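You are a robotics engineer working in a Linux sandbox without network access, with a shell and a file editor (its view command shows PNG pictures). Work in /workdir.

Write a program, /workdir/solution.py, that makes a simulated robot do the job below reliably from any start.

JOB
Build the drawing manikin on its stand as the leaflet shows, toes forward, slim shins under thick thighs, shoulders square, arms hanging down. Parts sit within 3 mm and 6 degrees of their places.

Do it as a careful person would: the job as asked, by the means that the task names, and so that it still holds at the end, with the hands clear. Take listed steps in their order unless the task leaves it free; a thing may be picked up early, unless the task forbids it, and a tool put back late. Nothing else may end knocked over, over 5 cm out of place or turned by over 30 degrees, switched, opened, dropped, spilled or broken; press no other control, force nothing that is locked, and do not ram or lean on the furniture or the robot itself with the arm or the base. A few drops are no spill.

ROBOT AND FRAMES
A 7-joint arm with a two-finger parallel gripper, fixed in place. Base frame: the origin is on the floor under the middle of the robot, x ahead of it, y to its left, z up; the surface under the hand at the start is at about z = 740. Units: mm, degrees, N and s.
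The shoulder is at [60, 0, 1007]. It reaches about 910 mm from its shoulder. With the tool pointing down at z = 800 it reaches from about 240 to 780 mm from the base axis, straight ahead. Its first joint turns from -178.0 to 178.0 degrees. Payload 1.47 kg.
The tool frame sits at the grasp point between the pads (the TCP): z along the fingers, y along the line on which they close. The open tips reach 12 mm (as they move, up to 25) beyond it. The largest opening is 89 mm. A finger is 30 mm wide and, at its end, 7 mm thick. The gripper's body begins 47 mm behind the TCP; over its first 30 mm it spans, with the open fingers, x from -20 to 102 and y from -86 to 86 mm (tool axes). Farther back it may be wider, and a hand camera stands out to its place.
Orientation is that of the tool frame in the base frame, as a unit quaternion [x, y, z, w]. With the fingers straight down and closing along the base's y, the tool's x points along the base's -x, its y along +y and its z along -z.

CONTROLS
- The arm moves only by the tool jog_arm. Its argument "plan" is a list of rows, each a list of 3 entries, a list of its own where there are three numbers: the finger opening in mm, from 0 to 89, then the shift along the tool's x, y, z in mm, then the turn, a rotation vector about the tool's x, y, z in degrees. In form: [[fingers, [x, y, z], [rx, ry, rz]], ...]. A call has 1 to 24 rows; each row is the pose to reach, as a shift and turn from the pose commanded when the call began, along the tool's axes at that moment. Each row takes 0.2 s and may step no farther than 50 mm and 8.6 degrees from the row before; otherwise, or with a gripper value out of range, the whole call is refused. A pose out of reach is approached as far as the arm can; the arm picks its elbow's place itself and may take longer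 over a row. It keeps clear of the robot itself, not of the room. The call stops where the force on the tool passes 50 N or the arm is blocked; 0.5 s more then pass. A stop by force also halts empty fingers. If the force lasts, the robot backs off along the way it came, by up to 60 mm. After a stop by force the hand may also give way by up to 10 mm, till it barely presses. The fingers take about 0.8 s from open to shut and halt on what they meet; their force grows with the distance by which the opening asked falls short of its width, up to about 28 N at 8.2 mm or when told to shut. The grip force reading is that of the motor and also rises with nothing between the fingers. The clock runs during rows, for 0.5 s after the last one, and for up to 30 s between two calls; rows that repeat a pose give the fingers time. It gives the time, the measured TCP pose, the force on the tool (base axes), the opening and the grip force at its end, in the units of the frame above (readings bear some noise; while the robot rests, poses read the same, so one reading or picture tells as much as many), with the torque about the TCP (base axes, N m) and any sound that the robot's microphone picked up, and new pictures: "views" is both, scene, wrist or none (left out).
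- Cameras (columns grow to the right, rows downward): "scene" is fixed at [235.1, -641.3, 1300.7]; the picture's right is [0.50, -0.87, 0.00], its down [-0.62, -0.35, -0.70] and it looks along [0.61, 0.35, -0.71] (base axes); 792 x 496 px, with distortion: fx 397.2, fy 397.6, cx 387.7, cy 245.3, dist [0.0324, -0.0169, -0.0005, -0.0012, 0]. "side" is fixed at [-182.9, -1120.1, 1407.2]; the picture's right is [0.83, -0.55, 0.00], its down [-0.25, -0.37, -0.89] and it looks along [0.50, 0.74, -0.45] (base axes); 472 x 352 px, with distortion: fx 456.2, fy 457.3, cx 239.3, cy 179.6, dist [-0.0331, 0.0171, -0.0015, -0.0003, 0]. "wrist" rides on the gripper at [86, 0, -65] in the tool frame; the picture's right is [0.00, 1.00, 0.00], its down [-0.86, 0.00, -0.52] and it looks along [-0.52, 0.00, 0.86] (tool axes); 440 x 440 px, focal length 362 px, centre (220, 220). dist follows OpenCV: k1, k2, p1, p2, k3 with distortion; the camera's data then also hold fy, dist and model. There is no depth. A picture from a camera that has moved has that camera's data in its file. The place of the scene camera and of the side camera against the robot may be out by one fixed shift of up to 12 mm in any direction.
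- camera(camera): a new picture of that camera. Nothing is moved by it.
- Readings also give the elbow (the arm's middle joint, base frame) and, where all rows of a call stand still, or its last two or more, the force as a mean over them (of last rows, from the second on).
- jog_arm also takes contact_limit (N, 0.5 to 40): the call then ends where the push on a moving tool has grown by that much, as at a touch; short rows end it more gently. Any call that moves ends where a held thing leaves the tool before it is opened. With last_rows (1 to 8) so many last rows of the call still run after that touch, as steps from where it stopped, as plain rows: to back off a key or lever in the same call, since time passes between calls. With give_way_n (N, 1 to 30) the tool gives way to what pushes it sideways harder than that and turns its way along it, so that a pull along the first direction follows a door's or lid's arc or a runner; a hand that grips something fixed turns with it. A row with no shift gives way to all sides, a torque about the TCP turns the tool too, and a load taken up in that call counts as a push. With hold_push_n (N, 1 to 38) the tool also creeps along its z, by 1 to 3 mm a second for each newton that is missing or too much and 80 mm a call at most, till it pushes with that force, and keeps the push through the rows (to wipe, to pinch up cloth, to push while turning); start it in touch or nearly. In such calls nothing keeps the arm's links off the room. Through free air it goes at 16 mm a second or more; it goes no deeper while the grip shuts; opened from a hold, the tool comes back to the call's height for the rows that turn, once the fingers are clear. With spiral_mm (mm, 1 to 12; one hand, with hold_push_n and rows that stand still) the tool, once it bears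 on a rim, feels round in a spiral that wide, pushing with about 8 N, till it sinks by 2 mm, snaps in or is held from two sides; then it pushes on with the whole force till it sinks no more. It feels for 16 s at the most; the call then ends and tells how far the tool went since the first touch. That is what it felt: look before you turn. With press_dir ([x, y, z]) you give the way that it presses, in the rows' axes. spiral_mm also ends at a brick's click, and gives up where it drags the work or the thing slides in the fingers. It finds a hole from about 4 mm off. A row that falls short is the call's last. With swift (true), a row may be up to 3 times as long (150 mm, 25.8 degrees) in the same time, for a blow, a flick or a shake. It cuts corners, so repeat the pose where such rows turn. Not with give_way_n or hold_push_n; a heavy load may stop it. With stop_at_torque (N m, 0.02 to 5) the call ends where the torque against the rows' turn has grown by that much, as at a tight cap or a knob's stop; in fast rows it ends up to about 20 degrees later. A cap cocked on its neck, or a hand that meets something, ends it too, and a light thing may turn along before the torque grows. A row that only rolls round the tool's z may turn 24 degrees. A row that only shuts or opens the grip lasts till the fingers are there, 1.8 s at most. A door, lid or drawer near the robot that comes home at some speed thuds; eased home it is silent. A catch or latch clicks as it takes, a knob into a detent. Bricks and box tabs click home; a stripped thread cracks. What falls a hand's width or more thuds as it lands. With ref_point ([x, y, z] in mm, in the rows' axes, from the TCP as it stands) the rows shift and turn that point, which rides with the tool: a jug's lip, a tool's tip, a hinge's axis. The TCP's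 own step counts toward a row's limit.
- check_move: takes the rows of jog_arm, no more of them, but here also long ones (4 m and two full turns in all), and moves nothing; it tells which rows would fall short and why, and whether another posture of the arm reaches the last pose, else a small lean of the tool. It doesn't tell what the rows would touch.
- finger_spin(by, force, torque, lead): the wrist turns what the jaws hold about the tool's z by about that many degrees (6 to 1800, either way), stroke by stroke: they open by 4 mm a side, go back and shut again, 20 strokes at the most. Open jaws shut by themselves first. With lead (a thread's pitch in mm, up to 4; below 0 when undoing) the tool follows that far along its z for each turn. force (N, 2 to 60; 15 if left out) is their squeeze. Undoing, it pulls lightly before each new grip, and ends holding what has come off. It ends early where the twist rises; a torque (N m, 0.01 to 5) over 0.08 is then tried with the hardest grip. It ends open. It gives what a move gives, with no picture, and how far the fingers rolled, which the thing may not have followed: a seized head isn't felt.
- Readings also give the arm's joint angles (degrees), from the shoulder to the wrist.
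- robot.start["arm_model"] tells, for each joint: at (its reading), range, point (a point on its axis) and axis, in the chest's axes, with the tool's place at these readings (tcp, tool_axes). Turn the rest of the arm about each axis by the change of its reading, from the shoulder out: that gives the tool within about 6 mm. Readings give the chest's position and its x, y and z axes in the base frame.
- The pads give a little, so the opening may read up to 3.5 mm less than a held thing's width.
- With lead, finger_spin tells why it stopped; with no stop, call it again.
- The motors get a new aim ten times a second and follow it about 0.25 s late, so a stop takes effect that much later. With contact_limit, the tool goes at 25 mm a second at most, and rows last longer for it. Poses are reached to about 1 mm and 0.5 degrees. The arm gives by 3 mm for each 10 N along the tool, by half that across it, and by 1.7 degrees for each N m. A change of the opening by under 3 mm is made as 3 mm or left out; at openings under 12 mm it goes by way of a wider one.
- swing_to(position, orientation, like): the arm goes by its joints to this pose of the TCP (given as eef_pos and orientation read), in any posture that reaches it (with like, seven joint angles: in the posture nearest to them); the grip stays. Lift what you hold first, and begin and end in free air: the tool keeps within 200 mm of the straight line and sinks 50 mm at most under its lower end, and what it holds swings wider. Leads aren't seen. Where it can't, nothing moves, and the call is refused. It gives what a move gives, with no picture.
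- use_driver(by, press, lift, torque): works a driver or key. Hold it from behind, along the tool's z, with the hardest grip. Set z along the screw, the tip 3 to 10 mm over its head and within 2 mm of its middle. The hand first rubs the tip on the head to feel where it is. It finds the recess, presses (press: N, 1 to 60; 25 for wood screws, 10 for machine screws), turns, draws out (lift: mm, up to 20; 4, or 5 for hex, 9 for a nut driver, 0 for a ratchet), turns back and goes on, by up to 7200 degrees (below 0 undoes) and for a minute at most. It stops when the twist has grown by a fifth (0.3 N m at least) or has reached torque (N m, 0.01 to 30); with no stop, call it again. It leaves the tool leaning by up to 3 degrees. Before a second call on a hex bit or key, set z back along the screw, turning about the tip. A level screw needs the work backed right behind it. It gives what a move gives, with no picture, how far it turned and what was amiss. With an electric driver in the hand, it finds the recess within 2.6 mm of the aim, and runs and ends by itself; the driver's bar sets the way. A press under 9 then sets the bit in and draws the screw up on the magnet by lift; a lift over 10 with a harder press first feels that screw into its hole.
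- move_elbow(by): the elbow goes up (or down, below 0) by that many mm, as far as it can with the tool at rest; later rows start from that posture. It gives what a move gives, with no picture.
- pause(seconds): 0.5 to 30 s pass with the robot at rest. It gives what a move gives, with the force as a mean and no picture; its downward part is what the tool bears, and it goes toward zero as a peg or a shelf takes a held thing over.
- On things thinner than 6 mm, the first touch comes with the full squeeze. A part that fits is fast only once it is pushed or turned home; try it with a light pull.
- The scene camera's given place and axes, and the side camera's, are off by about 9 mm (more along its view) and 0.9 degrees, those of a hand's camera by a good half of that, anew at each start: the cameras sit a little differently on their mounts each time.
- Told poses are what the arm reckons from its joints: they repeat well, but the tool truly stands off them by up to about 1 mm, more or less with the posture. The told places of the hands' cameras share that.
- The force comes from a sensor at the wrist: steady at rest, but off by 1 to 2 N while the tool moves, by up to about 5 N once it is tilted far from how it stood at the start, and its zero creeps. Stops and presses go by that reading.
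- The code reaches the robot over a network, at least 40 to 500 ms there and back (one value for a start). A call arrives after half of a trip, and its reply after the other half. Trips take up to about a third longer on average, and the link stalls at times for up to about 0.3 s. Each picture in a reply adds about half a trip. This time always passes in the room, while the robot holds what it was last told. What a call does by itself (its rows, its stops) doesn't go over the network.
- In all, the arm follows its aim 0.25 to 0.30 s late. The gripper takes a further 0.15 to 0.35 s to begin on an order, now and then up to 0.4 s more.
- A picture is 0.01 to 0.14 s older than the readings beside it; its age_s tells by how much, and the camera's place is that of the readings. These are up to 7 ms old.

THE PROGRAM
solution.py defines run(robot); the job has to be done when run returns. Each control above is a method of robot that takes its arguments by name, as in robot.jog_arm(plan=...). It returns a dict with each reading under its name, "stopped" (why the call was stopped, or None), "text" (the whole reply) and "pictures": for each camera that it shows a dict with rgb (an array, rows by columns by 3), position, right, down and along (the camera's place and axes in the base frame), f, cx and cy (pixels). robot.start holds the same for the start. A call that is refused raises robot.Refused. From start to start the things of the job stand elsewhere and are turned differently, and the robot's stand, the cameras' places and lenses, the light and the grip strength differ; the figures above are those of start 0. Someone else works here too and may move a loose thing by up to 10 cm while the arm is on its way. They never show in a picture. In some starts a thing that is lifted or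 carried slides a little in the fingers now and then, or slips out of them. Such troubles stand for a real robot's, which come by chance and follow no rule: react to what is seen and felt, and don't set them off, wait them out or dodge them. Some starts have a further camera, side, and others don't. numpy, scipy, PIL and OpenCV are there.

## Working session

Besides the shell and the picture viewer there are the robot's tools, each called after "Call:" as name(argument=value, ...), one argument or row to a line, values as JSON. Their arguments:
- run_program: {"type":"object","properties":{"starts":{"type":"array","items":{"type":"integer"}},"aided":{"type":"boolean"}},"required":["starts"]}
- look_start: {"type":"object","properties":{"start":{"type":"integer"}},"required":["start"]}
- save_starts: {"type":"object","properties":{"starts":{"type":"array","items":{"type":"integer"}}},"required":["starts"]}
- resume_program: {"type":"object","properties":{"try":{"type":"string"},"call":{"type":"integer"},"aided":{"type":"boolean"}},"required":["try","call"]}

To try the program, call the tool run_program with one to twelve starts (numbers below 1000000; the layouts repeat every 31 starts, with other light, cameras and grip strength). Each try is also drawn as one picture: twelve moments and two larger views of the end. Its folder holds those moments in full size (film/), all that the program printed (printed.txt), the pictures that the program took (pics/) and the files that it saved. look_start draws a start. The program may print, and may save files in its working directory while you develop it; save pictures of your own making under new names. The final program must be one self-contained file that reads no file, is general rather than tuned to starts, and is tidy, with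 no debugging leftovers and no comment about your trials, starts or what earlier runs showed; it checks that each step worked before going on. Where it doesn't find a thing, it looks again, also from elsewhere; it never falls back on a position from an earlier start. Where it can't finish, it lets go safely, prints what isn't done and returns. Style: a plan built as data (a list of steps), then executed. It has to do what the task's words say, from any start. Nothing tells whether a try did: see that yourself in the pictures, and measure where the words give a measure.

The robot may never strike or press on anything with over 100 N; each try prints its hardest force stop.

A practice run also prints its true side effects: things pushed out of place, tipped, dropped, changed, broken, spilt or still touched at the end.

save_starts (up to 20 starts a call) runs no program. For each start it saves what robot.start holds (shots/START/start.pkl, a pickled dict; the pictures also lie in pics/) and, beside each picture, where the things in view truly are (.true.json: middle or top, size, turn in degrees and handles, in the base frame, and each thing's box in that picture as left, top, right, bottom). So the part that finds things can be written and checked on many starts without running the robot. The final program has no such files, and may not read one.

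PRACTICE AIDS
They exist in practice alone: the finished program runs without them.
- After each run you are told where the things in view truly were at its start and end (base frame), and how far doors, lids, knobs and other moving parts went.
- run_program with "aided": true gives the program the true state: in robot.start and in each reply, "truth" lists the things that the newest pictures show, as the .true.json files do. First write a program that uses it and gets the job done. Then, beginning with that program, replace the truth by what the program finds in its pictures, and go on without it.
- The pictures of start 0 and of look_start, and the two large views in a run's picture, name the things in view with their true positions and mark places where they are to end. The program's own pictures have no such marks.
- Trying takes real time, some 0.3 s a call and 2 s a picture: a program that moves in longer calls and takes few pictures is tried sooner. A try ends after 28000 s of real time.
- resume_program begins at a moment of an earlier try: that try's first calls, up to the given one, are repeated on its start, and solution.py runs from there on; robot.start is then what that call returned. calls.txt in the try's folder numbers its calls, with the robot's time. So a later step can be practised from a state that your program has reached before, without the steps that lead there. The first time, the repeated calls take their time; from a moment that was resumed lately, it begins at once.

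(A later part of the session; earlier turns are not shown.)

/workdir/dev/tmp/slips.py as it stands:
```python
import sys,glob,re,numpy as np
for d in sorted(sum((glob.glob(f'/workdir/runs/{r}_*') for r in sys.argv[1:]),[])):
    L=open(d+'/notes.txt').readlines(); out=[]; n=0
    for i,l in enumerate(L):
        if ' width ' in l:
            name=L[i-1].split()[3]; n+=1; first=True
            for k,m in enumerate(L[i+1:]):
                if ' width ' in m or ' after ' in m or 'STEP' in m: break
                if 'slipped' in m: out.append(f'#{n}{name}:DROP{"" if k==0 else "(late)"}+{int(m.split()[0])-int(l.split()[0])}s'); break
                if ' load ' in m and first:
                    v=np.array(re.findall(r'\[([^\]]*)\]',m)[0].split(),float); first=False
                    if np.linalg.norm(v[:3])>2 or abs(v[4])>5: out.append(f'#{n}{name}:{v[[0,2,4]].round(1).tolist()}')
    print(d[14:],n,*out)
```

Call:
run_program(
  starts=[1,2,10,13,21,25,11,15,16,17,18,19],
  aided=true,
)

```text
start 1: the program ran to its end; ended at 1830 s after 1023 calls; force stops 0; side effects: none; picture: runs/032_start1/film.png
truly, at the start (base frame, mm): manikin stand middle [648.0, 267.0, 774.0], turned 32.0 degrees; manikin foot middle [443.0, 605.0, 757.0], turned 155.0 degrees; manikin shin middle [459.0, 201.0, 791.0], turned 133.0 degrees; manikin thigh middle [240.0, 401.0, 795.0], turned 72.0 degrees; manikin foot middle [479.0, 267.0, 757.0], turned 51.0 degrees; manikin shin middle [493.0, 150.0, 791.0], turned 106.0 degrees; manikin thigh middle [525.0, 197.0, 795.0], turned 16.0 degrees; manikin hips middle [349.0, 648.0, 783.0], turned 10.0 degrees; manikin waist ball middle [309.0, 316.0, 759.0], turned -11.0 degrees; manikin chest middle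 [626.0, 30.0, 787.0], turned -42.0 degrees; manikin head middle [647.0, -40.0, 775.0], turned 119.0 degrees; manikin arm middle [274.0, 550.0, 757.0], turned 134.0 degrees; manikin arm middle [814.0, -3.0, 757.0], turned -46.0 degrees
truly, at the end (base frame, mm): manikin stand middle [648.0, 266.0, 774.0], turned 67.0 degrees; manikin foot middle [645.0, 290.0, 777.0], turned -113.0 degrees; manikin shin middle [641.0, 248.0, 827.0], turned 56.0 degrees; manikin thigh middle [656.0, 285.0, 901.0], turned 77.0 degrees; manikin foot middle [630.0, 252.0, 777.0], turned -113.0 degrees; manikin shin middle [656.0, 285.0, 827.0], turned 19.0 degrees; manikin thigh middle [641.0, 248.0, 901.0], turned 49.0 degrees; manikin hips middle [648.0, 267.0, 967.0], turned 67.0 degrees; manikin waist ball middle [648.0, 267.0, 977.0], turned 129.0 degrees; manikin chest middle [648.0, 267.0, 1025.0], turned -113.0 degrees; manikin head middle [648.0, 267.0, 1075.0], turned 141.0 degrees; manikin arm middle [239.0, 466.0, 757.0], turned 112.0 degrees; manikin arm middle [586.0, 36.0, 755.0], turned 107.0 degrees; manikin work board middle [543.0, 273.0, 750.0], turned -46.0 degrees
right shin: the shin slipped in the fingers
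hips: the hips slipped in the fingers
hips: the hips slipped in the fingers
hips: the hips slipped in the fingers
left arm: the arm slipped in the fingers
left arm: there is no good grip on the arm
left arm: there is no good grip on the arm
left arm: there is no good grip on the arm
Not done: left arm, right arm

start 2: the program ran to its end; ended at 1645 s after 918 calls; force stops 0; side effects: none; picture: runs/032_start2/film.png
truly, at the start (base frame, mm): manikin stand middle [617.0, 105.0, 774.0], turned 154.0 degrees; manikin foot middle [337.0, 342.0, 757.0], turned -108.0 degrees; manikin shin middle [105.0, 463.0, 791.0], turned 30.0 degrees; manikin thigh middle [302.0, 272.0, 795.0], turned -9.0 degrees; manikin foot middle [394.0, 375.0, 757.0], turned -163.0 degrees; manikin shin middle [609.0, -48.0, 791.0], turned -102.0 degrees; manikin thigh middle [721.0, 172.0, 795.0], turned 86.0 degrees; manikin hips middle [178.0, 424.0, 783.0], turned -175.0 degrees; manikin waist ball middle [376.0, 445.0, 759.0], turned -115.0 degrees; manikin chest middle [632.0, 253.0, 787.0], turned -60.0 degrees; manikin head middle [412.0, 192.0, 775.0], turned -117.0 degrees; manikin arm middle [155.0, 547.0, 757.0], turned 135.0 degrees; manikin arm middle [699.0, -1.0, 757.0], turned -45.0 degrees
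truly, at the end (base frame, mm): manikin stand middle [617.0, 106.0, 774.0], turned 155.0 degrees; manikin foot middle [594.0, 104.0, 777.0], turned -26.0 degrees; manikin shin middle [598.0, 112.0, 827.0], turned 68.0 degrees; manikin thigh middle [632.0, 87.0, 901.0], turned -176.0 degrees; manikin foot middle [631.0, 86.0, 777.0], turned -25.0 degrees; manikin shin middle [635.0, 95.0, 827.0], turned 50.0 degrees; manikin thigh middle [595.0, 104.0, 901.0], turned -23.0 degrees; manikin hips middle [609.0, 87.0, 966.0], turned 154.0 degrees; manikin waist ball middle [609.0, 85.0, 976.0], turned -131.0 degrees; manikin chest middle [606.0, 78.0, 1024.0], turned 157.0 degrees; manikin head middle [602.0, 71.0, 1073.0], turned -125.0 degrees; manikin arm middle [576.0, 88.0, 973.0], turned 156.0 degrees; manikin arm middle [636.0, 68.0, 974.0], turned -23.0 degrees; manikin work board middle [426.0, 272.0, 750.0], turned -45.0 degrees; manikin leaflet middle [698.0, 443.0, 873.0], turned -42.0 degrees
last look: the fingers missed the arm
last look: not in place: left arm, right arm
last look: the fingers missed the arm
last look: the fingers missed the arm
Not done: last look

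start 10: the program ran to its end; ended at 1700 s after 955 calls; force stops 0; side effects: none; picture: runs/032_start10/film.png
truly, at the start (base frame, mm): manikin stand middle [559.0, 272.0, 774.0], turned -175.0 degrees; manikin foot middle [486.0, 149.0, 757.0], turned 57.0 degrees; manikin shin middle [348.0, 177.0, 791.0], turned -138.0 degrees; manikin thigh middle [286.0, 499.0, 795.0], turned -140.0 degrees; manikin foot middle [714.0, 145.0, 757.0], turned 98.0 degrees; manikin shin middle [758.0, -33.0, 782.0], turned 149.0 degrees; manikin thigh middle [763.0, 193.0, 795.0], turned -22.0 degrees; manikin hips middle [289.0, 590.0, 783.0], turned -24.0 degrees; manikin waist ball middle [344.0, 382.0, 759.0], turned -164.0 degrees; manikin chest middle [396.0, 148.0, 787.0], turned -136.0 degrees; manikin head middle [644.0, -63.0, 775.0], turned -58.0 degrees; manikin arm middle [170.0, 571.0, 757.0], turned 135.0 degrees; manikin arm middle [716.0, 24.0, 757.0], turned -45.0 degrees; manikin work board middle [442.0, 296.0, 750.0], turned -45.0 degrees; manikin leaflet middle [653.0, 536.0, 873.0], turned -53.0 degrees
truly, at the end (base frame, mm): manikin stand middle [559.0, 273.0, 774.0], turned 175.0 degrees; manikin foot middle [538.0, 263.0, 777.0], turned -4.0 degrees; manikin shin middle [580.0, 268.0, 827.0], turned 79.0 degrees; manikin thigh middle [581.0, 259.0, 901.0], turned -84.0 degrees; manikin foot middle [577.0, 259.0, 777.0], turned -5.0 degrees; manikin shin middle [540.0, 272.0, 827.0], turned -167.0 degrees; manikin thigh middle [541.0, 263.0, 901.0], turned -60.0 degrees; manikin hips middle [560.0, 248.0, 966.0], turned -6.0 degrees; manikin waist ball middle [560.0, 246.0, 976.0], turned -106.0 degrees; manikin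 chest middle [560.0, 233.0, 1023.0], turned -14.0 degrees; manikin head middle [561.0, 218.0, 1071.0], turned 61.0 degrees; manikin arm middle [484.0, 352.0, 755.0], turned -161.0 degrees; manikin arm middle [585.0, 225.0, 970.0], turned -14.0 degrees; manikin work board middle [442.0, 296.0, 750.0], turned -45.0 degrees; manikin leaflet middle [653.0, 536.0, 873.0], turned -53.0 degrees
left foot: the foot slipped in the fingers
waist ball: the waist ball slipped in the fingers
right arm: the arm slipped in the fingers
right arm: the fingers missed the arm
right arm: the figure is not as it was left
free hand: the arm slipped in the fingers
right arm: the right arm did not stay in its place
Not done: right arm

start 13: the program ran to its end; ended at 882 s after 554 calls; force stops 0; side effects: none; picture: runs/032_start13/film.png
truly, at the start (base frame, mm): manikin stand middle [528.0, 444.0, 774.0], turned -45.0 degrees; manikin foot middle [300.0, 612.0, 757.0], turned -152.0 degrees; manikin shin middle [417.0, 356.0, 791.0], turned 6.0 degrees; manikin thigh middle [517.0, 315.0, 795.0], turned 158.0 degrees; manikin foot middle [413.0, 519.0, 757.0], turned -145.0 degrees; manikin shin middle [595.0, 511.0, 791.0], turned 90.0 degrees; manikin thigh middle [575.0, 352.0, 795.0], turned 169.0 degrees; manikin hips middle [233.0, 512.0, 783.0], turned -5.0 degrees; manikin waist ball middle [271.0, 416.0, 759.0], turned 173.0 degrees; manikin chest middle [643.0, 398.0, 787.0], turned -62.0 degrees; manikin head middle [520.0, 179.0, 775.0], turned 166.0 degrees; manikin arm middle [226.0, 689.0, 757.0], turned 135.0 degrees; manikin arm middle [769.0, 138.0, 757.0], turned -45.0 degrees
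truly, at the end (base frame, mm): manikin stand middle [529.0, 445.0, 774.0], turned -89.0 degrees; manikin foot middle [517.0, 425.0, 777.0], turned -89.0 degrees; manikin shin middle [529.0, 425.0, 827.0], turned -98.0 degrees; manikin thigh middle [529.0, 425.0, 901.0], turned -25.0 degrees; manikin foot middle [517.0, 465.0, 777.0], turned -90.0 degrees; manikin shin middle [529.0, 465.0, 827.0], turned 123.0 degrees; manikin thigh middle [528.0, 465.0, 901.0], turned 171.0 degrees; manikin hips middle [529.0, 445.0, 967.0], turned 91.0 degrees; manikin waist ball middle [529.0, 445.0, 977.0], turned -128.0 degrees; manikin chest middle [528.0, 444.0, 1025.0], turned -90.0 degrees; manikin head middle [528.0, 445.0, 1075.0], turned 89.0 degrees; manikin arm middle [529.0, 477.0, 975.0], turned 89.0 degrees; manikin arm middle [528.0, 413.0, 975.0], turned -89.0 degrees; manikin work board middle [496.0, 412.0, 750.0], turned -45.0 degrees; manikin leaflet middle [758.0, 611.0, 873.0], turned -53.0 degrees
left arm: the arm is not where it was
The manikin is built.

start 21: the program ran to its end; ended at 1589 s after 919 calls; force stops 0; side effects: none; picture: runs/032_start21/film.png
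truly, at the start (base frame, mm): manikin stand middle [519.0, 417.0, 774.0], turned -79.0 degrees; manikin foot middle [378.0, 222.0, 755.0], turned 157.0 degrees; manikin shin middle [444.0, 259.0, 791.0], turned 165.0 degrees; manikin thigh middle [598.0, 301.0, 795.0], turned -142.0 degrees; manikin foot middle [745.0, 287.0, 757.0], turned 9.0 degrees; manikin shin middle [674.0, 195.0, 791.0], turned 79.0 degrees; manikin thigh middle [518.0, 103.0, 795.0], turned -135.0 degrees; manikin hips middle [359.0, 578.0, 783.0], turned 141.0 degrees; manikin waist ball middle [470.0, 561.0, 759.0], turned 159.0 degrees; manikin chest middle [813.0, 193.0, 787.0], turned 88.0 degrees; manikin head middle [595.0, 97.0, 775.0], turned 152.0 degrees; manikin arm middle [214.0, 625.0, 757.0], turned 135.0 degrees; manikin arm middle [761.0, 79.0, 757.0], turned -45.0 degrees
truly, at the end (base frame, mm): manikin stand middle [519.0, 417.0, 774.0], turned -94.0 degrees; manikin foot middle [505.0, 397.0, 777.0], turned -92.0 degrees; manikin shin middle [517.0, 397.0, 827.0], turned 88.0 degrees; manikin thigh middle [517.0, 397.0, 901.0], turned -129.0 degrees; manikin foot middle [508.0, 438.0, 777.0], turned -95.0 degrees; manikin shin middle [520.0, 437.0, 827.0], turned -110.0 degrees; manikin thigh middle [520.0, 437.0, 901.0], turned -41.0 degrees; manikin hips middle [519.0, 417.0, 967.0], turned 86.0 degrees; manikin waist ball middle [519.0, 417.0, 977.0], turned -128.0 degrees; manikin chest middle [519.0, 417.0, 1025.0], turned 88.0 degrees; manikin head middle [519.0, 417.0, 1075.0], turned 134.0 degrees; manikin arm middle [521.0, 449.0, 975.0], turned 88.0 degrees; manikin arm middle [518.0, 385.0, 975.0], turned -93.0 degrees; manikin work board middle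 [486.0, 351.0, 750.0], turned -45.0 degrees
right foot: the foot slipped in the fingers
chest: the chest does not go on its pin
head: the head slipped in the fingers
The manikin is built.

start 25: the program ran to its end; ended at 1012 s after 566 calls; force stops 0; side effects: none; picture: runs/032_start25/film.png
truly, at the start (base frame, mm): manikin stand middle [218.0, 362.0, 774.0], turned 161.0 degrees; manikin foot middle [298.0, 157.0, 754.0], turned -2.0 degrees; manikin shin middle [108.0, 499.0, 791.0], turned -77.0 degrees; manikin thigh middle [385.0, 492.0, 795.0], turned -31.0 degrees; manikin foot middle [511.0, 285.0, 757.0], turned -100.0 degrees; manikin shin middle [526.0, 115.0, 791.0], turned 115.0 degrees; manikin thigh middle [526.0, 186.0, 795.0], turned -125.0 degrees; manikin hips middle [329.0, 567.0, 783.0], turned -42.0 degrees; manikin waist ball middle [377.0, 366.0, 759.0], turned 68.0 degrees; manikin chest middle [466.0, 17.0, 787.0], turned -70.0 degrees; manikin head middle [540.0, -10.0, 775.0], turned -72.0 degrees; manikin arm middle [98.0, 598.0, 757.0], turned 135.0 degrees; manikin arm middle [645.0, 52.0, 757.0], turned -45.0 degrees
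truly, at the end (base frame, mm): manikin stand middle [217.0, 363.0, 774.0], turned -123.0 degrees; manikin foot middle [216.0, 339.0, 777.0], turned 57.0 degrees; manikin shin middle [228.0, 380.0, 827.0], turned -124.0 degrees; manikin thigh middle [228.0, 380.0, 901.0], turned 149.0 degrees; manikin foot middle [238.0, 373.0, 777.0], turned 56.0 degrees; manikin shin middle [206.0, 346.0, 827.0], turned -81.0 degrees; manikin thigh middle [206.0, 346.0, 901.0], turned -91.0 degrees; manikin hips middle [218.0, 363.0, 967.0], turned -123.0 degrees; manikin waist ball middle [218.0, 363.0, 977.0], turned -27.0 degrees; manikin chest middle [218.0, 363.0, 1025.0], turned -122.0 degrees; manikin head middle [218.0, 363.0, 1075.0], turned 2.0 degrees; manikin arm middle [201.0, 336.0, 975.0], turned -123.0 degrees; manikin arm middle [236.0, 389.0, 975.0], turned 58.0 degrees; manikin work board middle [371.0, 324.0, 750.0], turned -45.0 degrees; manikin leaflet middle [559.0, 574.0, 873.0], turned -41.0 degrees
The manikin is built.

start 11: the program ran to its end; ended at 1225 s after 748 calls; force stops 0; side effects: none; picture: runs/032_start11/film.png
truly, at the start (base frame, mm): manikin stand middle [255.0, 273.0, 774.0], turned -122.0 degrees; manikin foot middle [495.0, 189.0, 757.0], turned 22.0 degrees; manikin shin middle [414.0, 221.0, 791.0], turned 6.0 degrees; manikin thigh middle [374.0, 457.0, 795.0], turned 59.0 degrees; manikin foot middle [460.0, 411.0, 757.0], turned 62.0 degrees; manikin shin middle [735.0, 106.0, 791.0], turned 179.0 degrees; manikin thigh middle [520.0, 8.0, 795.0], turned 122.0 degrees; manikin hips middle [303.0, 595.0, 783.0], turned 149.0 degrees; manikin waist ball middle [345.0, 332.0, 759.0], turned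 113.0 degrees; manikin chest middle [577.0, 126.0, 787.0], turned 104.0 degrees; manikin head middle [690.0, 203.0, 775.0], turned -176.0 degrees; manikin arm middle [123.0, 562.0, 757.0], turned 135.0 degrees; manikin arm middle [674.0, 20.0, 757.0], turned -45.0 degrees
truly, at the end (base frame, mm): manikin stand middle [256.0, 273.0, 774.0], turned -122.0 degrees; manikin foot middle [256.0, 296.0, 777.0], turned -121.0 degrees; manikin shin middle [245.0, 256.0, 827.0], turned 155.0 degrees; manikin thigh middle [266.0, 290.0, 901.0], turned 107.0 degrees; manikin foot middle [235.0, 262.0, 777.0], turned -122.0 degrees; manikin shin middle [266.0, 290.0, 827.0], turned 8.0 degrees; manikin thigh middle [245.0, 256.0, 901.0], turned 17.0 degrees; manikin hips middle [255.0, 273.0, 967.0], turned 59.0 degrees; manikin waist ball middle [255.0, 273.0, 977.0], turned 22.0 degrees; manikin chest middle [256.0, 273.0, 1025.0], turned 59.0 degrees; manikin head middle [255.0, 273.0, 1075.0], turned 90.0 degrees; manikin arm middle [239.0, 245.0, 975.0], turned -121.0 degrees; manikin arm middle [272.0, 300.0, 975.0], turned 59.0 degrees; manikin work board middle [398.0, 290.0, 750.0], turned -45.0 degrees; manikin leaflet middle [664.0, 492.0, 873.0], turned -51.0 degrees
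left thigh: the thigh slipped in the fingers
right arm: the right arm does not go home
The manikin is built.

start 15: the program ran to its end; ended at 1583 s after 723 calls; force stops 0; side effects: none; picture: runs/032_start15/film.png
truly, at the start (base frame, mm): manikin stand middle [463.0, 426.0, 774.0], turned -44.0 degrees; manikin foot middle [331.0, 427.0, 757.0], turned -109.0 degrees; manikin shin middle [268.0, 728.0, 791.0], turned -76.0 degrees; manikin thigh middle [417.0, 549.0, 795.0], turned -148.0 degrees; manikin foot middle [356.0, 346.0, 757.0], turned 40.0 degrees; manikin shin middle [440.0, 288.0, 791.0], turned 4.0 degrees; manikin thigh middle [659.0, 344.0, 795.0], turned -156.0 degrees; manikin hips middle [174.0, 430.0, 783.0], turned 60.0 degrees; manikin waist ball middle [339.0, 563.0, 759.0], turned -174.0 degrees; manikin chest middle [457.0, 158.0, 787.0], turned -60.0 degrees; manikin head middle [509.0, 332.0, 775.0], turned -57.0 degrees; manikin arm middle [156.0, 665.0, 757.0], turned 136.0 degrees; manikin arm middle [709.0, 125.0, 757.0], turned -44.0 degrees; manikin work board middle [431.0, 394.0, 750.0], turned -44.0 degrees
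truly, at the end (base frame, mm): manikin stand middle [463.0, 426.0, 774.0], turned -94.0 degrees; manikin foot middle [453.0, 447.0, 777.0], turned -93.0 degrees; manikin shin middle [465.0, 446.0, 827.0], turned 128.0 degrees; manikin thigh middle [462.0, 406.0, 901.0], turned 120.0 degrees; manikin foot middle [450.0, 407.0, 777.0], turned -94.0 degrees; manikin shin middle [462.0, 406.0, 827.0], turned -121.0 degrees; manikin thigh middle [465.0, 446.0, 901.0], turned 49.0 degrees; manikin hips middle [464.0, 426.0, 967.0], turned -94.0 degrees; manikin waist ball middle [464.0, 426.0, 977.0], turned 141.0 degrees; manikin chest middle [464.0, 426.0, 1025.0], turned 85.0 degrees; manikin head middle [463.0, 426.0, 1075.0], turned -93.0 degrees; manikin arm middle [464.0, 459.0, 975.0], turned 83.0 degrees; manikin arm middle [461.0, 395.0, 975.0], turned -95.0 degrees; manikin work board middle [431.0, 394.0, 750.0], turned -44.0 degrees; manikin leaflet middle [674.0, 581.0, 873.0], turned -42.0 degrees
last look: the hand was stopped on its way
last look: not in place: right arm
The manikin is built.

start 16: the program ran to its end; ended at 914 s after 544 calls; force stops 0; side effects: none; picture: runs/032_start16/film.png
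truly, at the start (base frame, mm): manikin stand middle [393.0, 361.0, 774.0], turned 125.0 degrees; manikin foot middle [219.0, 385.0, 757.0], turned -51.0 degrees; manikin shin middle [172.0, 445.0, 791.0], turned -12.0 degrees; manikin thigh middle [486.0, 497.0, 795.0], turned 148.0 degrees; manikin foot middle [339.0, 264.0, 757.0], turned -7.0 degrees; manikin shin middle [817.0, 164.0, 791.0], turned 90.0 degrees; manikin thigh middle [542.0, 353.0, 795.0], turned 154.0 degrees; manikin hips middle [344.0, 557.0, 783.0], turned -15.0 degrees; manikin waist ball middle [116.0, 499.0, 759.0], turned 95.0 degrees; manikin chest middle [698.0, 148.0, 787.0], turned -4.0 degrees; manikin head middle [594.0, 31.0, 775.0], turned 148.0 degrees; manikin arm middle [197.0, 604.0, 757.0], turned 135.0 degrees; manikin arm middle [741.0, 54.0, 757.0], turned -45.0 degrees; manikin work board middle [468.0, 328.0, 750.0], turned -45.0 degrees
truly, at the end (base frame, mm): manikin stand middle [394.0, 360.0, 774.0], turned 66.0 degrees; manikin foot middle [391.0, 383.0, 777.0], turned -114.0 degrees; manikin shin middle [386.0, 342.0, 827.0], turned -81.0 degrees; manikin thigh middle [402.0, 378.0, 901.0], turned 16.0 degrees; manikin foot middle [375.0, 346.0, 777.0], turned -113.0 degrees; manikin shin middle [402.0, 378.0, 827.0], turned -13.0 degrees; manikin thigh middle [385.0, 342.0, 901.0], turned -115.0 degrees; manikin hips middle [393.0, 360.0, 967.0], turned -114.0 degrees; manikin waist ball middle [393.0, 360.0, 977.0], turned -64.0 degrees; manikin chest middle [394.0, 360.0, 1025.0], turned 66.0 degrees; manikin head middle [394.0, 360.0, 1075.0], turned 108.0 degrees; manikin arm middle [407.0, 389.0, 975.0], turned 65.0 degrees; manikin arm middle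 [381.0, 331.0, 975.0], turned -114.0 degrees; manikin work board middle [468.0, 328.0, 750.0], turned -45.0 degrees
left arm: the arm is not where it was
The manikin is built.

start 17: the program ran to its end; ended at 939 s after 545 calls; force stops 0; side effects: none; picture: runs/032_start17/film.png
truly, at the start (base frame, mm): manikin stand middle [457.0, 311.0, 774.0], turned 49.0 degrees; manikin foot middle [284.0, 297.0, 757.0], turned -145.0 degrees; manikin shin middle [297.0, 224.0, 791.0], turned 139.0 degrees; manikin thigh middle [341.0, 273.0, 795.0], turned 131.0 degrees; manikin foot middle [477.0, 40.0, 757.0], turned -152.0 degrees; manikin shin middle [539.0, 370.0, 791.0], turned 8.0 degrees; manikin thigh middle [332.0, 475.0, 795.0], turned 38.0 degrees; manikin hips middle [59.0, 426.0, 783.0], turned -106.0 degrees; manikin waist ball middle [259.0, 385.0, 759.0], turned -151.0 degrees; manikin chest middle [655.0, 189.0, 787.0], turned -132.0 degrees; manikin head middle [556.0, 130.0, 775.0], turned -74.0 degrees; manikin arm middle [76.0, 622.0, 757.0], turned 135.0 degrees; manikin arm middle [618.0, 71.0, 757.0], turned -45.0 degrees; manikin work board middle [346.0, 345.0, 750.0], turned -45.0 degrees; manikin leaflet middle [568.0, 569.0, 873.0], turned -45.0 degrees
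truly, at the end (base frame, mm): manikin stand middle [457.0, 311.0, 774.0], turned 58.0 degrees; manikin foot middle [458.0, 334.0, 777.0], turned -123.0 degrees; manikin shin middle [447.0, 294.0, 827.0], turned -66.0 degrees; manikin thigh middle [468.0, 328.0, 901.0], turned -3.0 degrees; manikin foot middle [437.0, 301.0, 777.0], turned -121.0 degrees; manikin shin middle [468.0, 328.0, 827.0], turned -123.0 degrees; manikin thigh middle [447.0, 294.0, 901.0], turned 123.0 degrees; manikin hips middle [457.0, 311.0, 967.0], turned -122.0 degrees; manikin waist ball middle [457.0, 311.0, 977.0], turned 58.0 degrees; manikin chest middle [457.0, 311.0, 1025.0], turned 58.0 degrees; manikin head middle [457.0, 311.0, 1075.0], turned 116.0 degrees; manikin arm middle [472.0, 339.0, 975.0], turned 59.0 degrees; manikin arm middle [439.0, 284.0, 975.0], turned -122.0 degrees
The manikin is built.

start 18: the program ran to its end; ended at 1799 s after 956 calls; force stops 0; side effects: none; picture: runs/032_start18/film.png
truly, at the start (base frame, mm): manikin stand middle [309.0, 257.0, 774.0], turned -128.0 degrees; manikin foot middle [267.0, 437.0, 757.0], turned 32.0 degrees; manikin shin middle [325.0, 575.0, 791.0], turned 18.0 degrees; manikin thigh middle [374.0, 341.0, 795.0], turned -69.0 degrees; manikin foot middle [561.0, 325.0, 757.0], turned 47.0 degrees; manikin shin middle [569.0, 113.0, 791.0], turned 22.0 degrees; manikin thigh middle [674.0, 31.0, 795.0], turned 79.0 degrees; manikin hips middle [274.0, 600.0, 783.0], turned -136.0 degrees; manikin waist ball middle [117.0, 406.0, 759.0], turned 149.0 degrees; manikin chest middle [538.0, 213.0, 787.0], turned -155.0 degrees; manikin head middle [335.0, 132.0, 775.0], turned -140.0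 degrees; manikin arm middle [157.0, 521.0, 757.0], turned 137.0 degrees; manikin arm middle [719.0, -11.0, 757.0], turned -43.0 degrees; manikin work board middle [437.0, 254.0, 750.0], turned -43.0 degrees
truly, at the end (base frame, mm): manikin stand middle [309.0, 256.0, 774.0], turned -127.0 degrees; manikin foot middle [311.0, 279.0, 777.0], turned -127.0 degrees; manikin shin middle [321.0, 272.0, 827.0], turned 136.0 degrees; manikin thigh middle [321.0, 272.0, 901.0], turned -98.0 degrees; manikin foot middle [287.0, 247.0, 777.0], turned -128.0 degrees; manikin shin middle [296.0, 240.0, 827.0], turned 3.0 degrees; manikin thigh middle [296.0, 240.0, 901.0], turned 60.0 degrees; manikin hips middle [308.0, 256.0, 967.0], turned -128.0 degrees; manikin waist ball middle [308.0, 256.0, 977.0], turned 146.0 degrees; manikin chest middle [309.0, 256.0, 1025.0], turned -127.0 degrees; manikin head middle [309.0, 256.0, 1075.0], turned -83.0 degrees; manikin arm middle [289.0, 230.0, 975.0], turned -128.0 degrees; manikin arm middle [328.0, 281.0, 975.0], turned 55.0 degrees; manikin work board middle [437.0, 254.0, 750.0], turned -43.0 degrees; manikin leaflet middle [639.0, 508.0, 873.0], turned -46.0 degrees
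right shin: the shin slipped in the fingers
right shin: the shin slipped in the fingers
right thigh: the thigh slipped in the fingers
hips: the hips slipped in the fingers
hips: something new lies by the hips
hips: the hips slipped in the fingers
The manikin is built.

start 19: the program ran to its end; ended at 1238 s after 731 calls; force stops 0; side effects: none; picture: runs/032_start19/film.png
truly, at the start (base frame, mm): manikin stand middle [426.0, 229.0, 774.0], turned 60.0 degrees; manikin foot middle [142.0, 467.0, 757.0], turned -115.0 degrees; manikin shin middle [631.0, 310.0, 791.0], turned -82.0 degrees; manikin thigh middle [473.0, 333.0, 795.0], turned -121.0 degrees; manikin foot middle [674.0, -32.0, 757.0], turned 123.0 degrees; manikin shin middle [568.0, 92.0, 791.0], turned 11.0 degrees; manikin thigh middle [550.0, 270.0, 795.0], turned -95.0 degrees; manikin hips middle [232.0, 330.0, 783.0], turned -160.0 degrees; manikin waist ball middle [377.0, 535.0, 759.0], turned -111.0 degrees; manikin chest middle [706.0, 228.0, 787.0], turned 162.0 degrees; manikin head middle [672.0, 63.0, 775.0], turned 157.0 degrees; manikin arm middle [227.0, 535.0, 757.0], turned 135.0 degrees; manikin arm middle [775.0, -10.0, 757.0], turned -45.0 degrees
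truly, at the end (base frame, mm): manikin stand middle [426.0, 229.0, 774.0], turned 35.0 degrees; manikin foot middle [436.0, 250.0, 777.0], turned -144.0 degrees; manikin shin middle [410.0, 217.0, 827.0], turned 68.0 degrees; manikin thigh middle [443.0, 240.0, 901.0], turned -148.0 degrees; manikin foot middle [403.0, 227.0, 777.0], turned -144.0 degrees; manikin shin middle [443.0, 240.0, 827.0], turned 79.0 degrees; manikin thigh middle [411.0, 216.0, 901.0], turned -90.0 degrees; manikin hips middle [427.0, 228.0, 967.0], turned -144.0 degrees; manikin waist ball middle [426.0, 228.0, 977.0], turned 94.0 degrees; manikin chest middle [426.0, 228.0, 1025.0], turned -143.0 degrees; manikin head middle [426.0, 229.0, 1075.0], turned 99.0 degrees; manikin arm middle [451.0, 249.0, 975.0], turned 36.0 degrees; manikin arm middle [399.0, 211.0, 975.0], turned -143.0 degrees; manikin work board middle [500.0, 261.0, 750.0], turned -45.0 degrees
left foot: the foot slipped in the fingers
last look: not in place: right arm
The manikin is built.
```

```bash
cd /workdir/dev; python tmp/slips.py 032; cd ../runs; grep -hv "push on the tool\|contact" 032_start1/stops.txt | cut -c1-220 | head -24; grep -h "" 032_start1/stops.txt | cut -c1-200 | sed -n '1,2p'
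```

```text
032_start1 28 #5shin:DROP+11s #9hips:DROP+4s #10hips:DROP+12s #11hips:DROP+4s #16arm:DROP+15s
032_start10 22 #2foot:DROP+10s #13waist:DROP+9s #15chest:[-3.5, 4.4, 0.6] #18arm:DROP+24s
032_start11 14 #5thigh:DROP+4s
032_start13 13
032_start15 17
032_start16 13
032_start17 14
032_start18 19 #4shin:DROP+10s #6shin:DROP+3s #9thigh:DROP+7s #11hips:DROP+12s #12hips:DROP+6s #13hips:[2.3, 2.5, -0.9]
032_start19 18 #2foot:DROP+3s
032_start2 22
032_start21 19 #4foot:DROP+10s #16head:DROP+9s
032_start25 15
 352  15 [648. 266. 797.] 46.1 [-0.2  0.  -0.1] stopped in row 5: the force on the tool changed by as much as was asked; the commanded pose now lies on the row's line, as far along as the tool got
 439  23 [648. 245. 827.] 19.5 [-0.3  0.2  0. ] stopped in row 9: the force on the tool changed by as much as was asked; the commanded pose now lies on the row's line, as far along as the tool got
 455  23 [648. 244. 798.] 19.5 [0.3 0.4 0.5] stopped in row 22: the force on the tool changed by as much as was asked; the commanded pose now lies on the row's line, as far along as the tool got
 510  28 [665. 281. 830.] 19.5 [0.4 0.1 0.6] stopped in row 5: the force on the tool changed by as much as was asked; the commanded pose now lies on the row's line, as far along as the tool got
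 528  28 [664. 282. 799.] 19.5 [0.6 0.  0.7] stopped in row 24: the force on the tool changed by as much as was asked; the commanded pose now lies on the row's line, as far along as the tool got
 597  33 [640. 248. 846.] 22.1 [0.8 0.1 0.5] stopped in row 11: the force on the tool changed by as much as was asked; the commanded pose now lies on the row's line, as far along as the tool got
 636  36 [454. 266. 889.] 0.0 [0.2 0.1 0.9] the held thing left the tool; the commanded pose is now the measured one
 819  54 [641. 303. 835.] 22.4 [1.4 1.3 0.2] stopped in row 10: the force on the tool changed by as much as was asked; the commanded pose now lies on the row's line, as far along as the tool got
 884  60 [640. 247. 921.] 28.5 [0.4 0.  0.5] stopped in row 11: the force on the tool changed by as much as was asked; the commanded pose now lies on the row's line, as far along as the tool got
 974  66 [656. 286. 920.] 28.5 [0.2 0.1 0.5] stopped in row 11: the force on the tool changed by as much as was asked; the commanded pose now lies on the row's line, as far along as the tool got
1013  69 [353. 649. 880.] 0.0 [ 0.2  0.2 -0.3] stopped in row 7: the held thing left the tool; the commanded pose is now the measured one
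1191  84 [ 626.  318. 1010.] 0.0 [-0.2 -1.8  1. ] the held thing left the tool; the commanded pose is now the measured one
1191  84 SOUND ['heard: thud']
1362  99 [497. 430. 864.] 19.2 [ 1.8  1.7 -0.3] stopped in row 6: the held thing left the tool; the commanded pose is now the measured one
1574 117 [649. 268. 960.] 39.0 [0.2 0.2 0.6] stopped in row 11: the force on the tool changed by as much as was asked; the commanded pose now lies on the row's line, as far along as the tool got
1689 123 [646. 262. 999.] 30.1 [-0.4 -0.2  0.4] stopped in row 3: the force on the tool changed by as much as was asked; the commanded pose now lies on the row's line, as far along as the tool got
1806 128 [ 647.  266. 1038.] 39.0 [-0.5  0.2 -0.3] stopped in row 11: the force on the tool changed by as much as was asked; the commanded pose now lies on the row's line, as far along as the tool got
1962 134 [ 645.  264. 1097.] 32.0 [-0.4  0.2  0.2] stopped in row 11: the force on the tool changed by as much as was asked; the commanded pose now lies on the row's line, as far along as the tool got
2033 137 [548. 119. 909.] 0.0 [-1.  10.6 -0.2] the held thing left the tool; the commanded pose is now the measured one
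2033 137 SOUND ['heard: thud']
2225 153 [420. 299. 781.] 16.6 [0.1 0.5 0.8] stopped in row 15: the force on the tool changed by as much as was asked; the commanded pose now lies on the row's line, as far along as the tool got
2284 156 [347. 475. 781.] 16.3 [0.4 0.4 0.7] stopped in row 16: the force on the tool changed by as much as was asked; the commanded pose now lies on the row's line, as far along as the tool got
2346 159 [415. 298. 780.] 16.3 [0.6 0.8 0.6] stopped in row 16: the force on the tool changed by as much as was asked; the commanded pose now lies on the row's line, as far along as the tool got
2420 162 [357. 476. 782.] 16.6 [0.3 0.4 0.4] stopped in row 15: the force on the tool changed by as much as was asked; the commanded pose now lies on the row's line, as far along as the tool got
 352  15 [648. 266. 797.] 46.1 [-0.2  0.  -0.1] stopped in row 5: the force on the tool changed by as much as was asked; the commanded pose now lies on the row's line, as far along as the tool got
 439  23 [648. 245. 827.] 19.5 [-0.3  0.2  0. ] stopped in row 9: the force on the tool changed by as much as was asked; the commanded pose now lies on the row's line, as far along as the tool got
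```

```bash
cd /workdir/runs; for s in 1 18; do echo == $s; grep -B3 "slipped" 032_start$s/notes.txt | grep -v "^--\|STEP" | cut -c1-150; done
```

```text
== 1
 619  36 take shin 8.42 0 [ -0.    -0.    60.96 -68.88 166.3    0.  ] [ 0.15 -0.03  0.  ] 1.00 102.00
 625  36 width 21.80 [0.53 0.19 0.34]
 636  36 TROUBLE the shin slipped in the fingers
1000  69 take hips 35.99 16.50 [  3.6   -0.    30.35 178.46  -0.    23.49] [ 0.66  0.37 -0.  ] 1.00 226.00
1009  69 width 39.00 [-0.44 -0.19 -0.45]
1013  69 TROUBLE the hips slipped in the fingers
1170  84 take hips 26.48 0 [   0.     -0.     26.89 -180.      0.      0.  ] [-0.13  0.36 -0.4 ] 1.00 222.00
1179  84 width 39.70 [ 0.29 -0.14  0.16]
1191  84 TROUBLE the hips slipped in the fingers
1347  99 take hips 121.69 46 [ -0.    11.89  14.87  90.73  90.73 -52.38] [-0.31  0.46  0.35] 1.00 123.00
1358  99 width 67.80 [-0.07  0.86 -0.14]
1362  99 TROUBLE the hips slipped in the fingers
2009 137 take arm 136.65 65.25 [ -0.   -24.78  75.68 -58.11 -58.11 -75.73] [-0.04  0.46  0.11] 1.00 180.00
2018 137 width 14.40 [-0.1   0.07  0.07]
2033 137 TROUBLE the arm slipped in the fingers
== 18
 608  31 take shin 9.08 0 [ -0.     0.    60.96  23.49 178.46  -0.  ] [ 0.44 -0.12 -1.46] 0.99 122.00
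 615  31 width 22.10 [-0.06  0.16  0.82]
 625  31 TROUBLE the shin slipped in the fingers
 791  47 load chest [-0.21  0.12 -0.24 -0.1   0.5  -0.05] 1.00 0.73 164.00
 827  49 take shin 79.46 31.25 [  -0.    -21.54   54.81 -100.84  100.84   41.77] [ 0.15 -0.22  0.03] 1.00 84.00
 834  49 width 21.60 [-0.53 -0.16 -0.05]
 837  49 TROUBLE the shin slipped in the fingers
1183  76 take thigh 8.69 0 [  0.     0.    65.75 155.88  90.    -0.  ] [0.15 0.21 0.  ] 0.97 145.00
1192  76 width 28.30 [-0.18  0.16 -0.05]
1199  76 TROUBLE the thigh slipped in the fingers
1443  97 take hips 21.68 7.50 [   0.     -0.     28.69 -180.      0.      0.  ] [ 0.79 -0.26  1.39] 1.00 221.00
1453  97 width 38.90 [0.31 0.04 0.14]
1465  97 TROUBLE the hips slipped in the fingers
1923 147 take hips 146.98 46 [ -0.    13.73   8.    69.28  69.28 -69.28] [-0.2  -0.02  0.37] 1.00 112.00
1937 147 width 67.90 [-0.13 -0.74  0.42]
1943 147 TROUBLE the hips slipped in the fingers
```

```bash
cd /workdir/runs; sed -n '/STEP head/,$p' 032_start2/notes.txt | grep -v "filled\|patch\| ease\|final .* foot\|final .* shin\|final .* thigh\|final stand\|final waist\|final hips\|STEP free\|STEP stand\|STEP overview\| stock " | cut -c1-170 | head -90
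```

```text
1131  65 STEP head
1142  66 take head 11.00 0 [   0.     -3.77   48.06 -119.27 -119.27  -15.7 ] [ 0.03 -0.2   0.  ] 1.00 133.00
1154  66 width 32.00 [-0.1   0.44 -0.36]
1171  67 load head [ 0.41 -0.03  0.24  0.19  0.27 -0.41] 0.71 0.00 48.00
1182  68 load head [-0.48  0.   -0.05 -0.85  0.21 -1.96] 0.59 0.00 19.00
1198  69 load head [-0.5   0.01 -0.04 -1.16  0.44 -1.7 ] 0.58 0.00 16.00
1198  69 sight 3 ((chest [-0.1  -0.59  0.14  0.27  0.09 -0.62] 1.00 323.00))
1198  69 pins [ 0.39  0.86 14.14] 0
1213  69 peck [0. 0.] [-0.17  0.55 -6.05]
1223  69 seat 4 [ 0.41  1.29 -1.    0.2  -0.07  0.3 ]
1232  70 load head [-0.94 -0.1   0.06 -0.05 -0.01  0.08] 0.45 0.00 -6.00
1232  70 seated [-0.54  0.72 -1.19 -0.16  1.39 -1.13]
1259  71 after head [ 0.52  0.86  0.13 -0.2  -0.1  -0.57] (1.08 0.22) 1.00 54.00
1259  71 STEP left arm
1271  72 take arm 46.44 7.50 [  0.   -21.49  73.   -69.28 -69.28 -69.28] [0.15 0.39 0.37] 1.00 194.00
1279  72 width 16.30 [-0.19  0.28 -0.16]
1298  73 load arm [-0.53 -0.68  0.51 -7.23 -0.09  0.17] 0.94 0.74 187.00
1305  74 load arm [-0.46 -0.68  0.44 -7.14 -0.03  0.2 ] 0.96 0.54 179.00
1313  75 load arm [-0.39 -0.55  0.68 -5.31 -0.42  0.25] 0.97 0.77 194.00
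1316  75 sight 3 ((chest [ 0.05 -0.17 -0.48 -0.7  -0.42  0.24] 0.90 153.00))
1316  75 mouth 0 [17.99 -0.27 -0.57]
1322  75 before [ 5.1  -0.28 -0.13]
1374  76 gap 12.20
1480  77 gap -0.20
1498  78 after left arm [-1.78  0.12 -1.08  0.02  0.64  0.09] (1.42 0.64) 0.94 121.00
1498  78 STEP right arm
1518  79 take arm 53.39 16.25 [  0.    23.24  73.    69.28 -69.28  69.28] [-0.06  0.39  0.4 ] 1.00 200.00
1527  79 width 16.30 [0.28 0.63 0.19]
1553  80 load arm [-0.46 -0.15  0.6  -2.2  -0.26 -0.  ] 0.95 0.74 178.00
1560  81 load arm [-0.42 -0.16  0.44 -2.44 -0.12  0.02] 0.98 0.75 211.00
1573  82 load arm [-0.36 -0.25  0.33 -2.62 -0.03 -0.02] 0.92 0.66 187.00
1573  82 sight 3 ((chest [ 0.37 -0.47 -0.46 -0.66  0.17 -1.58] 0.91 112.00))
1573  82 mouth 0 [18.2  -0.79 -0.4 ]
1578  82 before [ 5.23 -0.74 -0.06]
1619  83 gap 11.80
1707  84 gap 0.20
1738  85 bends (-205.00 -201.00 -216.00 -3.00 -216.00 112.00 -237.00 122.00 -233.00)
1739  85 after right arm [-4.36 10.45 -0.93 -9.14  2.62  8.39] (23.08 9.50) 0.58 24.00
1739  85 STEP last look
1807  89 final chest [-1.44 23.97 -0.77 -7.93  0.65  0.64] (28.54 7.98) 0.96
1807  89 final head [ -7.15 -32.46  -1.31   7.82  -2.43   0.32] (37.48 8.19) 0.99
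1807  89 final left arm [ -2.45 -30.59  -1.14   0.12   1.92 -14.89] (31.10 1.91) 0.99
1807  89 final right arm [-4.14 30.51 -0.72 -0.63  1.86  5.36] (31.53 1.96) 0.67
1842  90 take head 7.78 0 [   0.     -0.     48.55 -155.88   90.      0.  ] [ 0.07 -0.26 -0.03] 1.00 63.00
1856  90 width 31.60 [-0.04  0.09 -0.28]
1944  94 final chest [-0.47  1.08 -0.2   0.72 -0.12 -1.64] (0.88 1.79) 0.93
1944  94 final head [ 0.41 -0.58 -0.35 -0.47  0.07 -1.22] (0.66 0.48) 0.99
1944  94 final left arm [ -2.66 -10.88  -0.27  -5.01   1.16 -13.37] (4.44 5.13) 0.98
1944  94 final right arm [-3.76 10.86 -0.52  4.94  1.57 13.04] (4.67 5.18) 0.99
1973  95 take arm 81.18 49 [  10.25  -17.76   80.77  -69.18 -119.82  -28.65] [1.95 2.29 0.12] 0.86 74.00
1984  95 width 15.60 [ 0.56  0.26 -0.18]
2026  99 final chest [-0.19  0.67 -0.19  0.51 -0.23 -0.57] (0.54 0.80) 0.93
2026  99 final head [ 0.17 -0.24 -0.33 -0.26  0.27  3.32] (0.46 0.38) 1.00
2026  99 final left arm [-1.25 -4.01 -0.42 -2.07  0.64 -1.79] (1.36 2.17) 0.98
2026  99 final right arm [-3.25 10.28 -0.41  4.9   1.36 15.91] (4.12 5.07) 0.98
2069 100 take arm 71.39 16.25 [  5.81 -21.69  79.02 -67.42 -87.87 -51.74] [0.26 0.17 0.26] 1.00 137.00
2082 100 width 0.00 [ 0.14 -0.69  0.45]
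2085 100 TROUBLE the fingers missed the arm
2230 114 STEP last look
2301 118 final chest [-0.34 23.76 -0.96 -7.96  0.05  1.25] (28.33 8.06) 0.96
2301 118 final head [ -8.14 -32.04  -1.54   8.05  -3.18   5.28] (37.55 8.65) 1.00
2301 118 final left arm [ -1.17 -19.57  -0.86   4.83   0.92  -5.29] (26.15 4.92) 1.00
2301 118 final right arm [-3.71 26.4  -1.21 -2.39  2.27  7.44] (29.86 3.29) 0.69
2326 119 take head 7.45 0 [   0.97    3.64   48.06  102.01 -132.95   13.43] [-0.02 -0.64  0.65] 1.00 51.00
2338 119 width 32.80 [0.49 0.26 0.51]
2425 123 final chest [-1.01 24.26 -1.06 -7.65  0.43  1.09] (28.67 7.74) 0.97
2425 123 final head [ -7.79 -32.54  -1.59   7.75  -2.04  -0.61] (37.63 8.01) 1.00
2425 123 final left arm [ -2.67 -28.52  -1.35   1.05   1.81 -15.11] (30.28 2.08) 0.98
2425 123 final right arm [-4.16 28.42 -1.17 -1.64  2.09  2.92] (30.76 2.66) 0.88
2459 124 bends (-134.00 -139.00 -87.00 -172.00 -184.00 108.00 -149.00 174.00 -154.00)
2460 124 take head 7.72 0 [ -0.     0.    48.55 109.58 142.8   -0.  ] [-0.48  0.62  1.76] 1.00 76.00
2471 124 width 32.50 [-0.48 -0.28  0.25]
2552 128 final chest [-0.37  0.75 -0.22  0.98 -0.08  1.07] (0.50 1.45) 0.95
2552 128 final head [ 0.33 -0.12 -0.36 -0.93  0.04  0.95] (0.62 0.93) 1.00
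2552 128 final left arm [ -2.49 -10.6   -0.06  -5.68   0.62 -13.74] (3.26 5.70) 0.98
2552 128 final right arm [-4.03 10.63 -0.65  4.11  1.88 12.95] (5.57 4.51) 1.00
2587 129 take arm 83.58 49 [  10.25  -17.76   80.77  -69.18 -119.82  -28.65] [1.78 2.91 0.18] 0.86 75.00
2598 129 width 15.60 [ 0.56  0.67 -0.34]
2610 129 TROUBLE not in place: left arm, right arm
2748 143 STEP last look
2807 147 final chest [-0.44  0.65 -0.12  0.65 -0.54  0.51] (0.81 0.99) 0.93
2807 147 final head [ 0.54 -0.11 -0.27 -0.55  0.36  3.44] (0.79 0.66) 1.00
2807 147 final left arm [-0.91 -3.38 -0.38 -2.08  0.59 -0.7 ] (0.73 2.16) 0.99
2807 147 final right arm [-3.78 10.19 -0.51  4.03  1.51 17.05] (5.28 4.29) 0.99
2850 148 take arm 75.80 16.25 [  5.81 -21.69  79.02 -67.42 -87.87 -51.74] [0.01 0.37 0.19] 1.00 136.00
2865 148 width 0.00 [-0.05 -0.01  0.16]
2869 148 TROUBLE the fingers missed the arm
3019 162 STEP last look
3097 166 final chest [-0.19 24.62 -0.87 -7.99  0.53  2.5 ] (29.21 8.39) 0.97
3097 166 final head [ -8.81 -32.78  -1.48   8.24  -3.58   8.7 ] (38.60 8.98) 1.00
```

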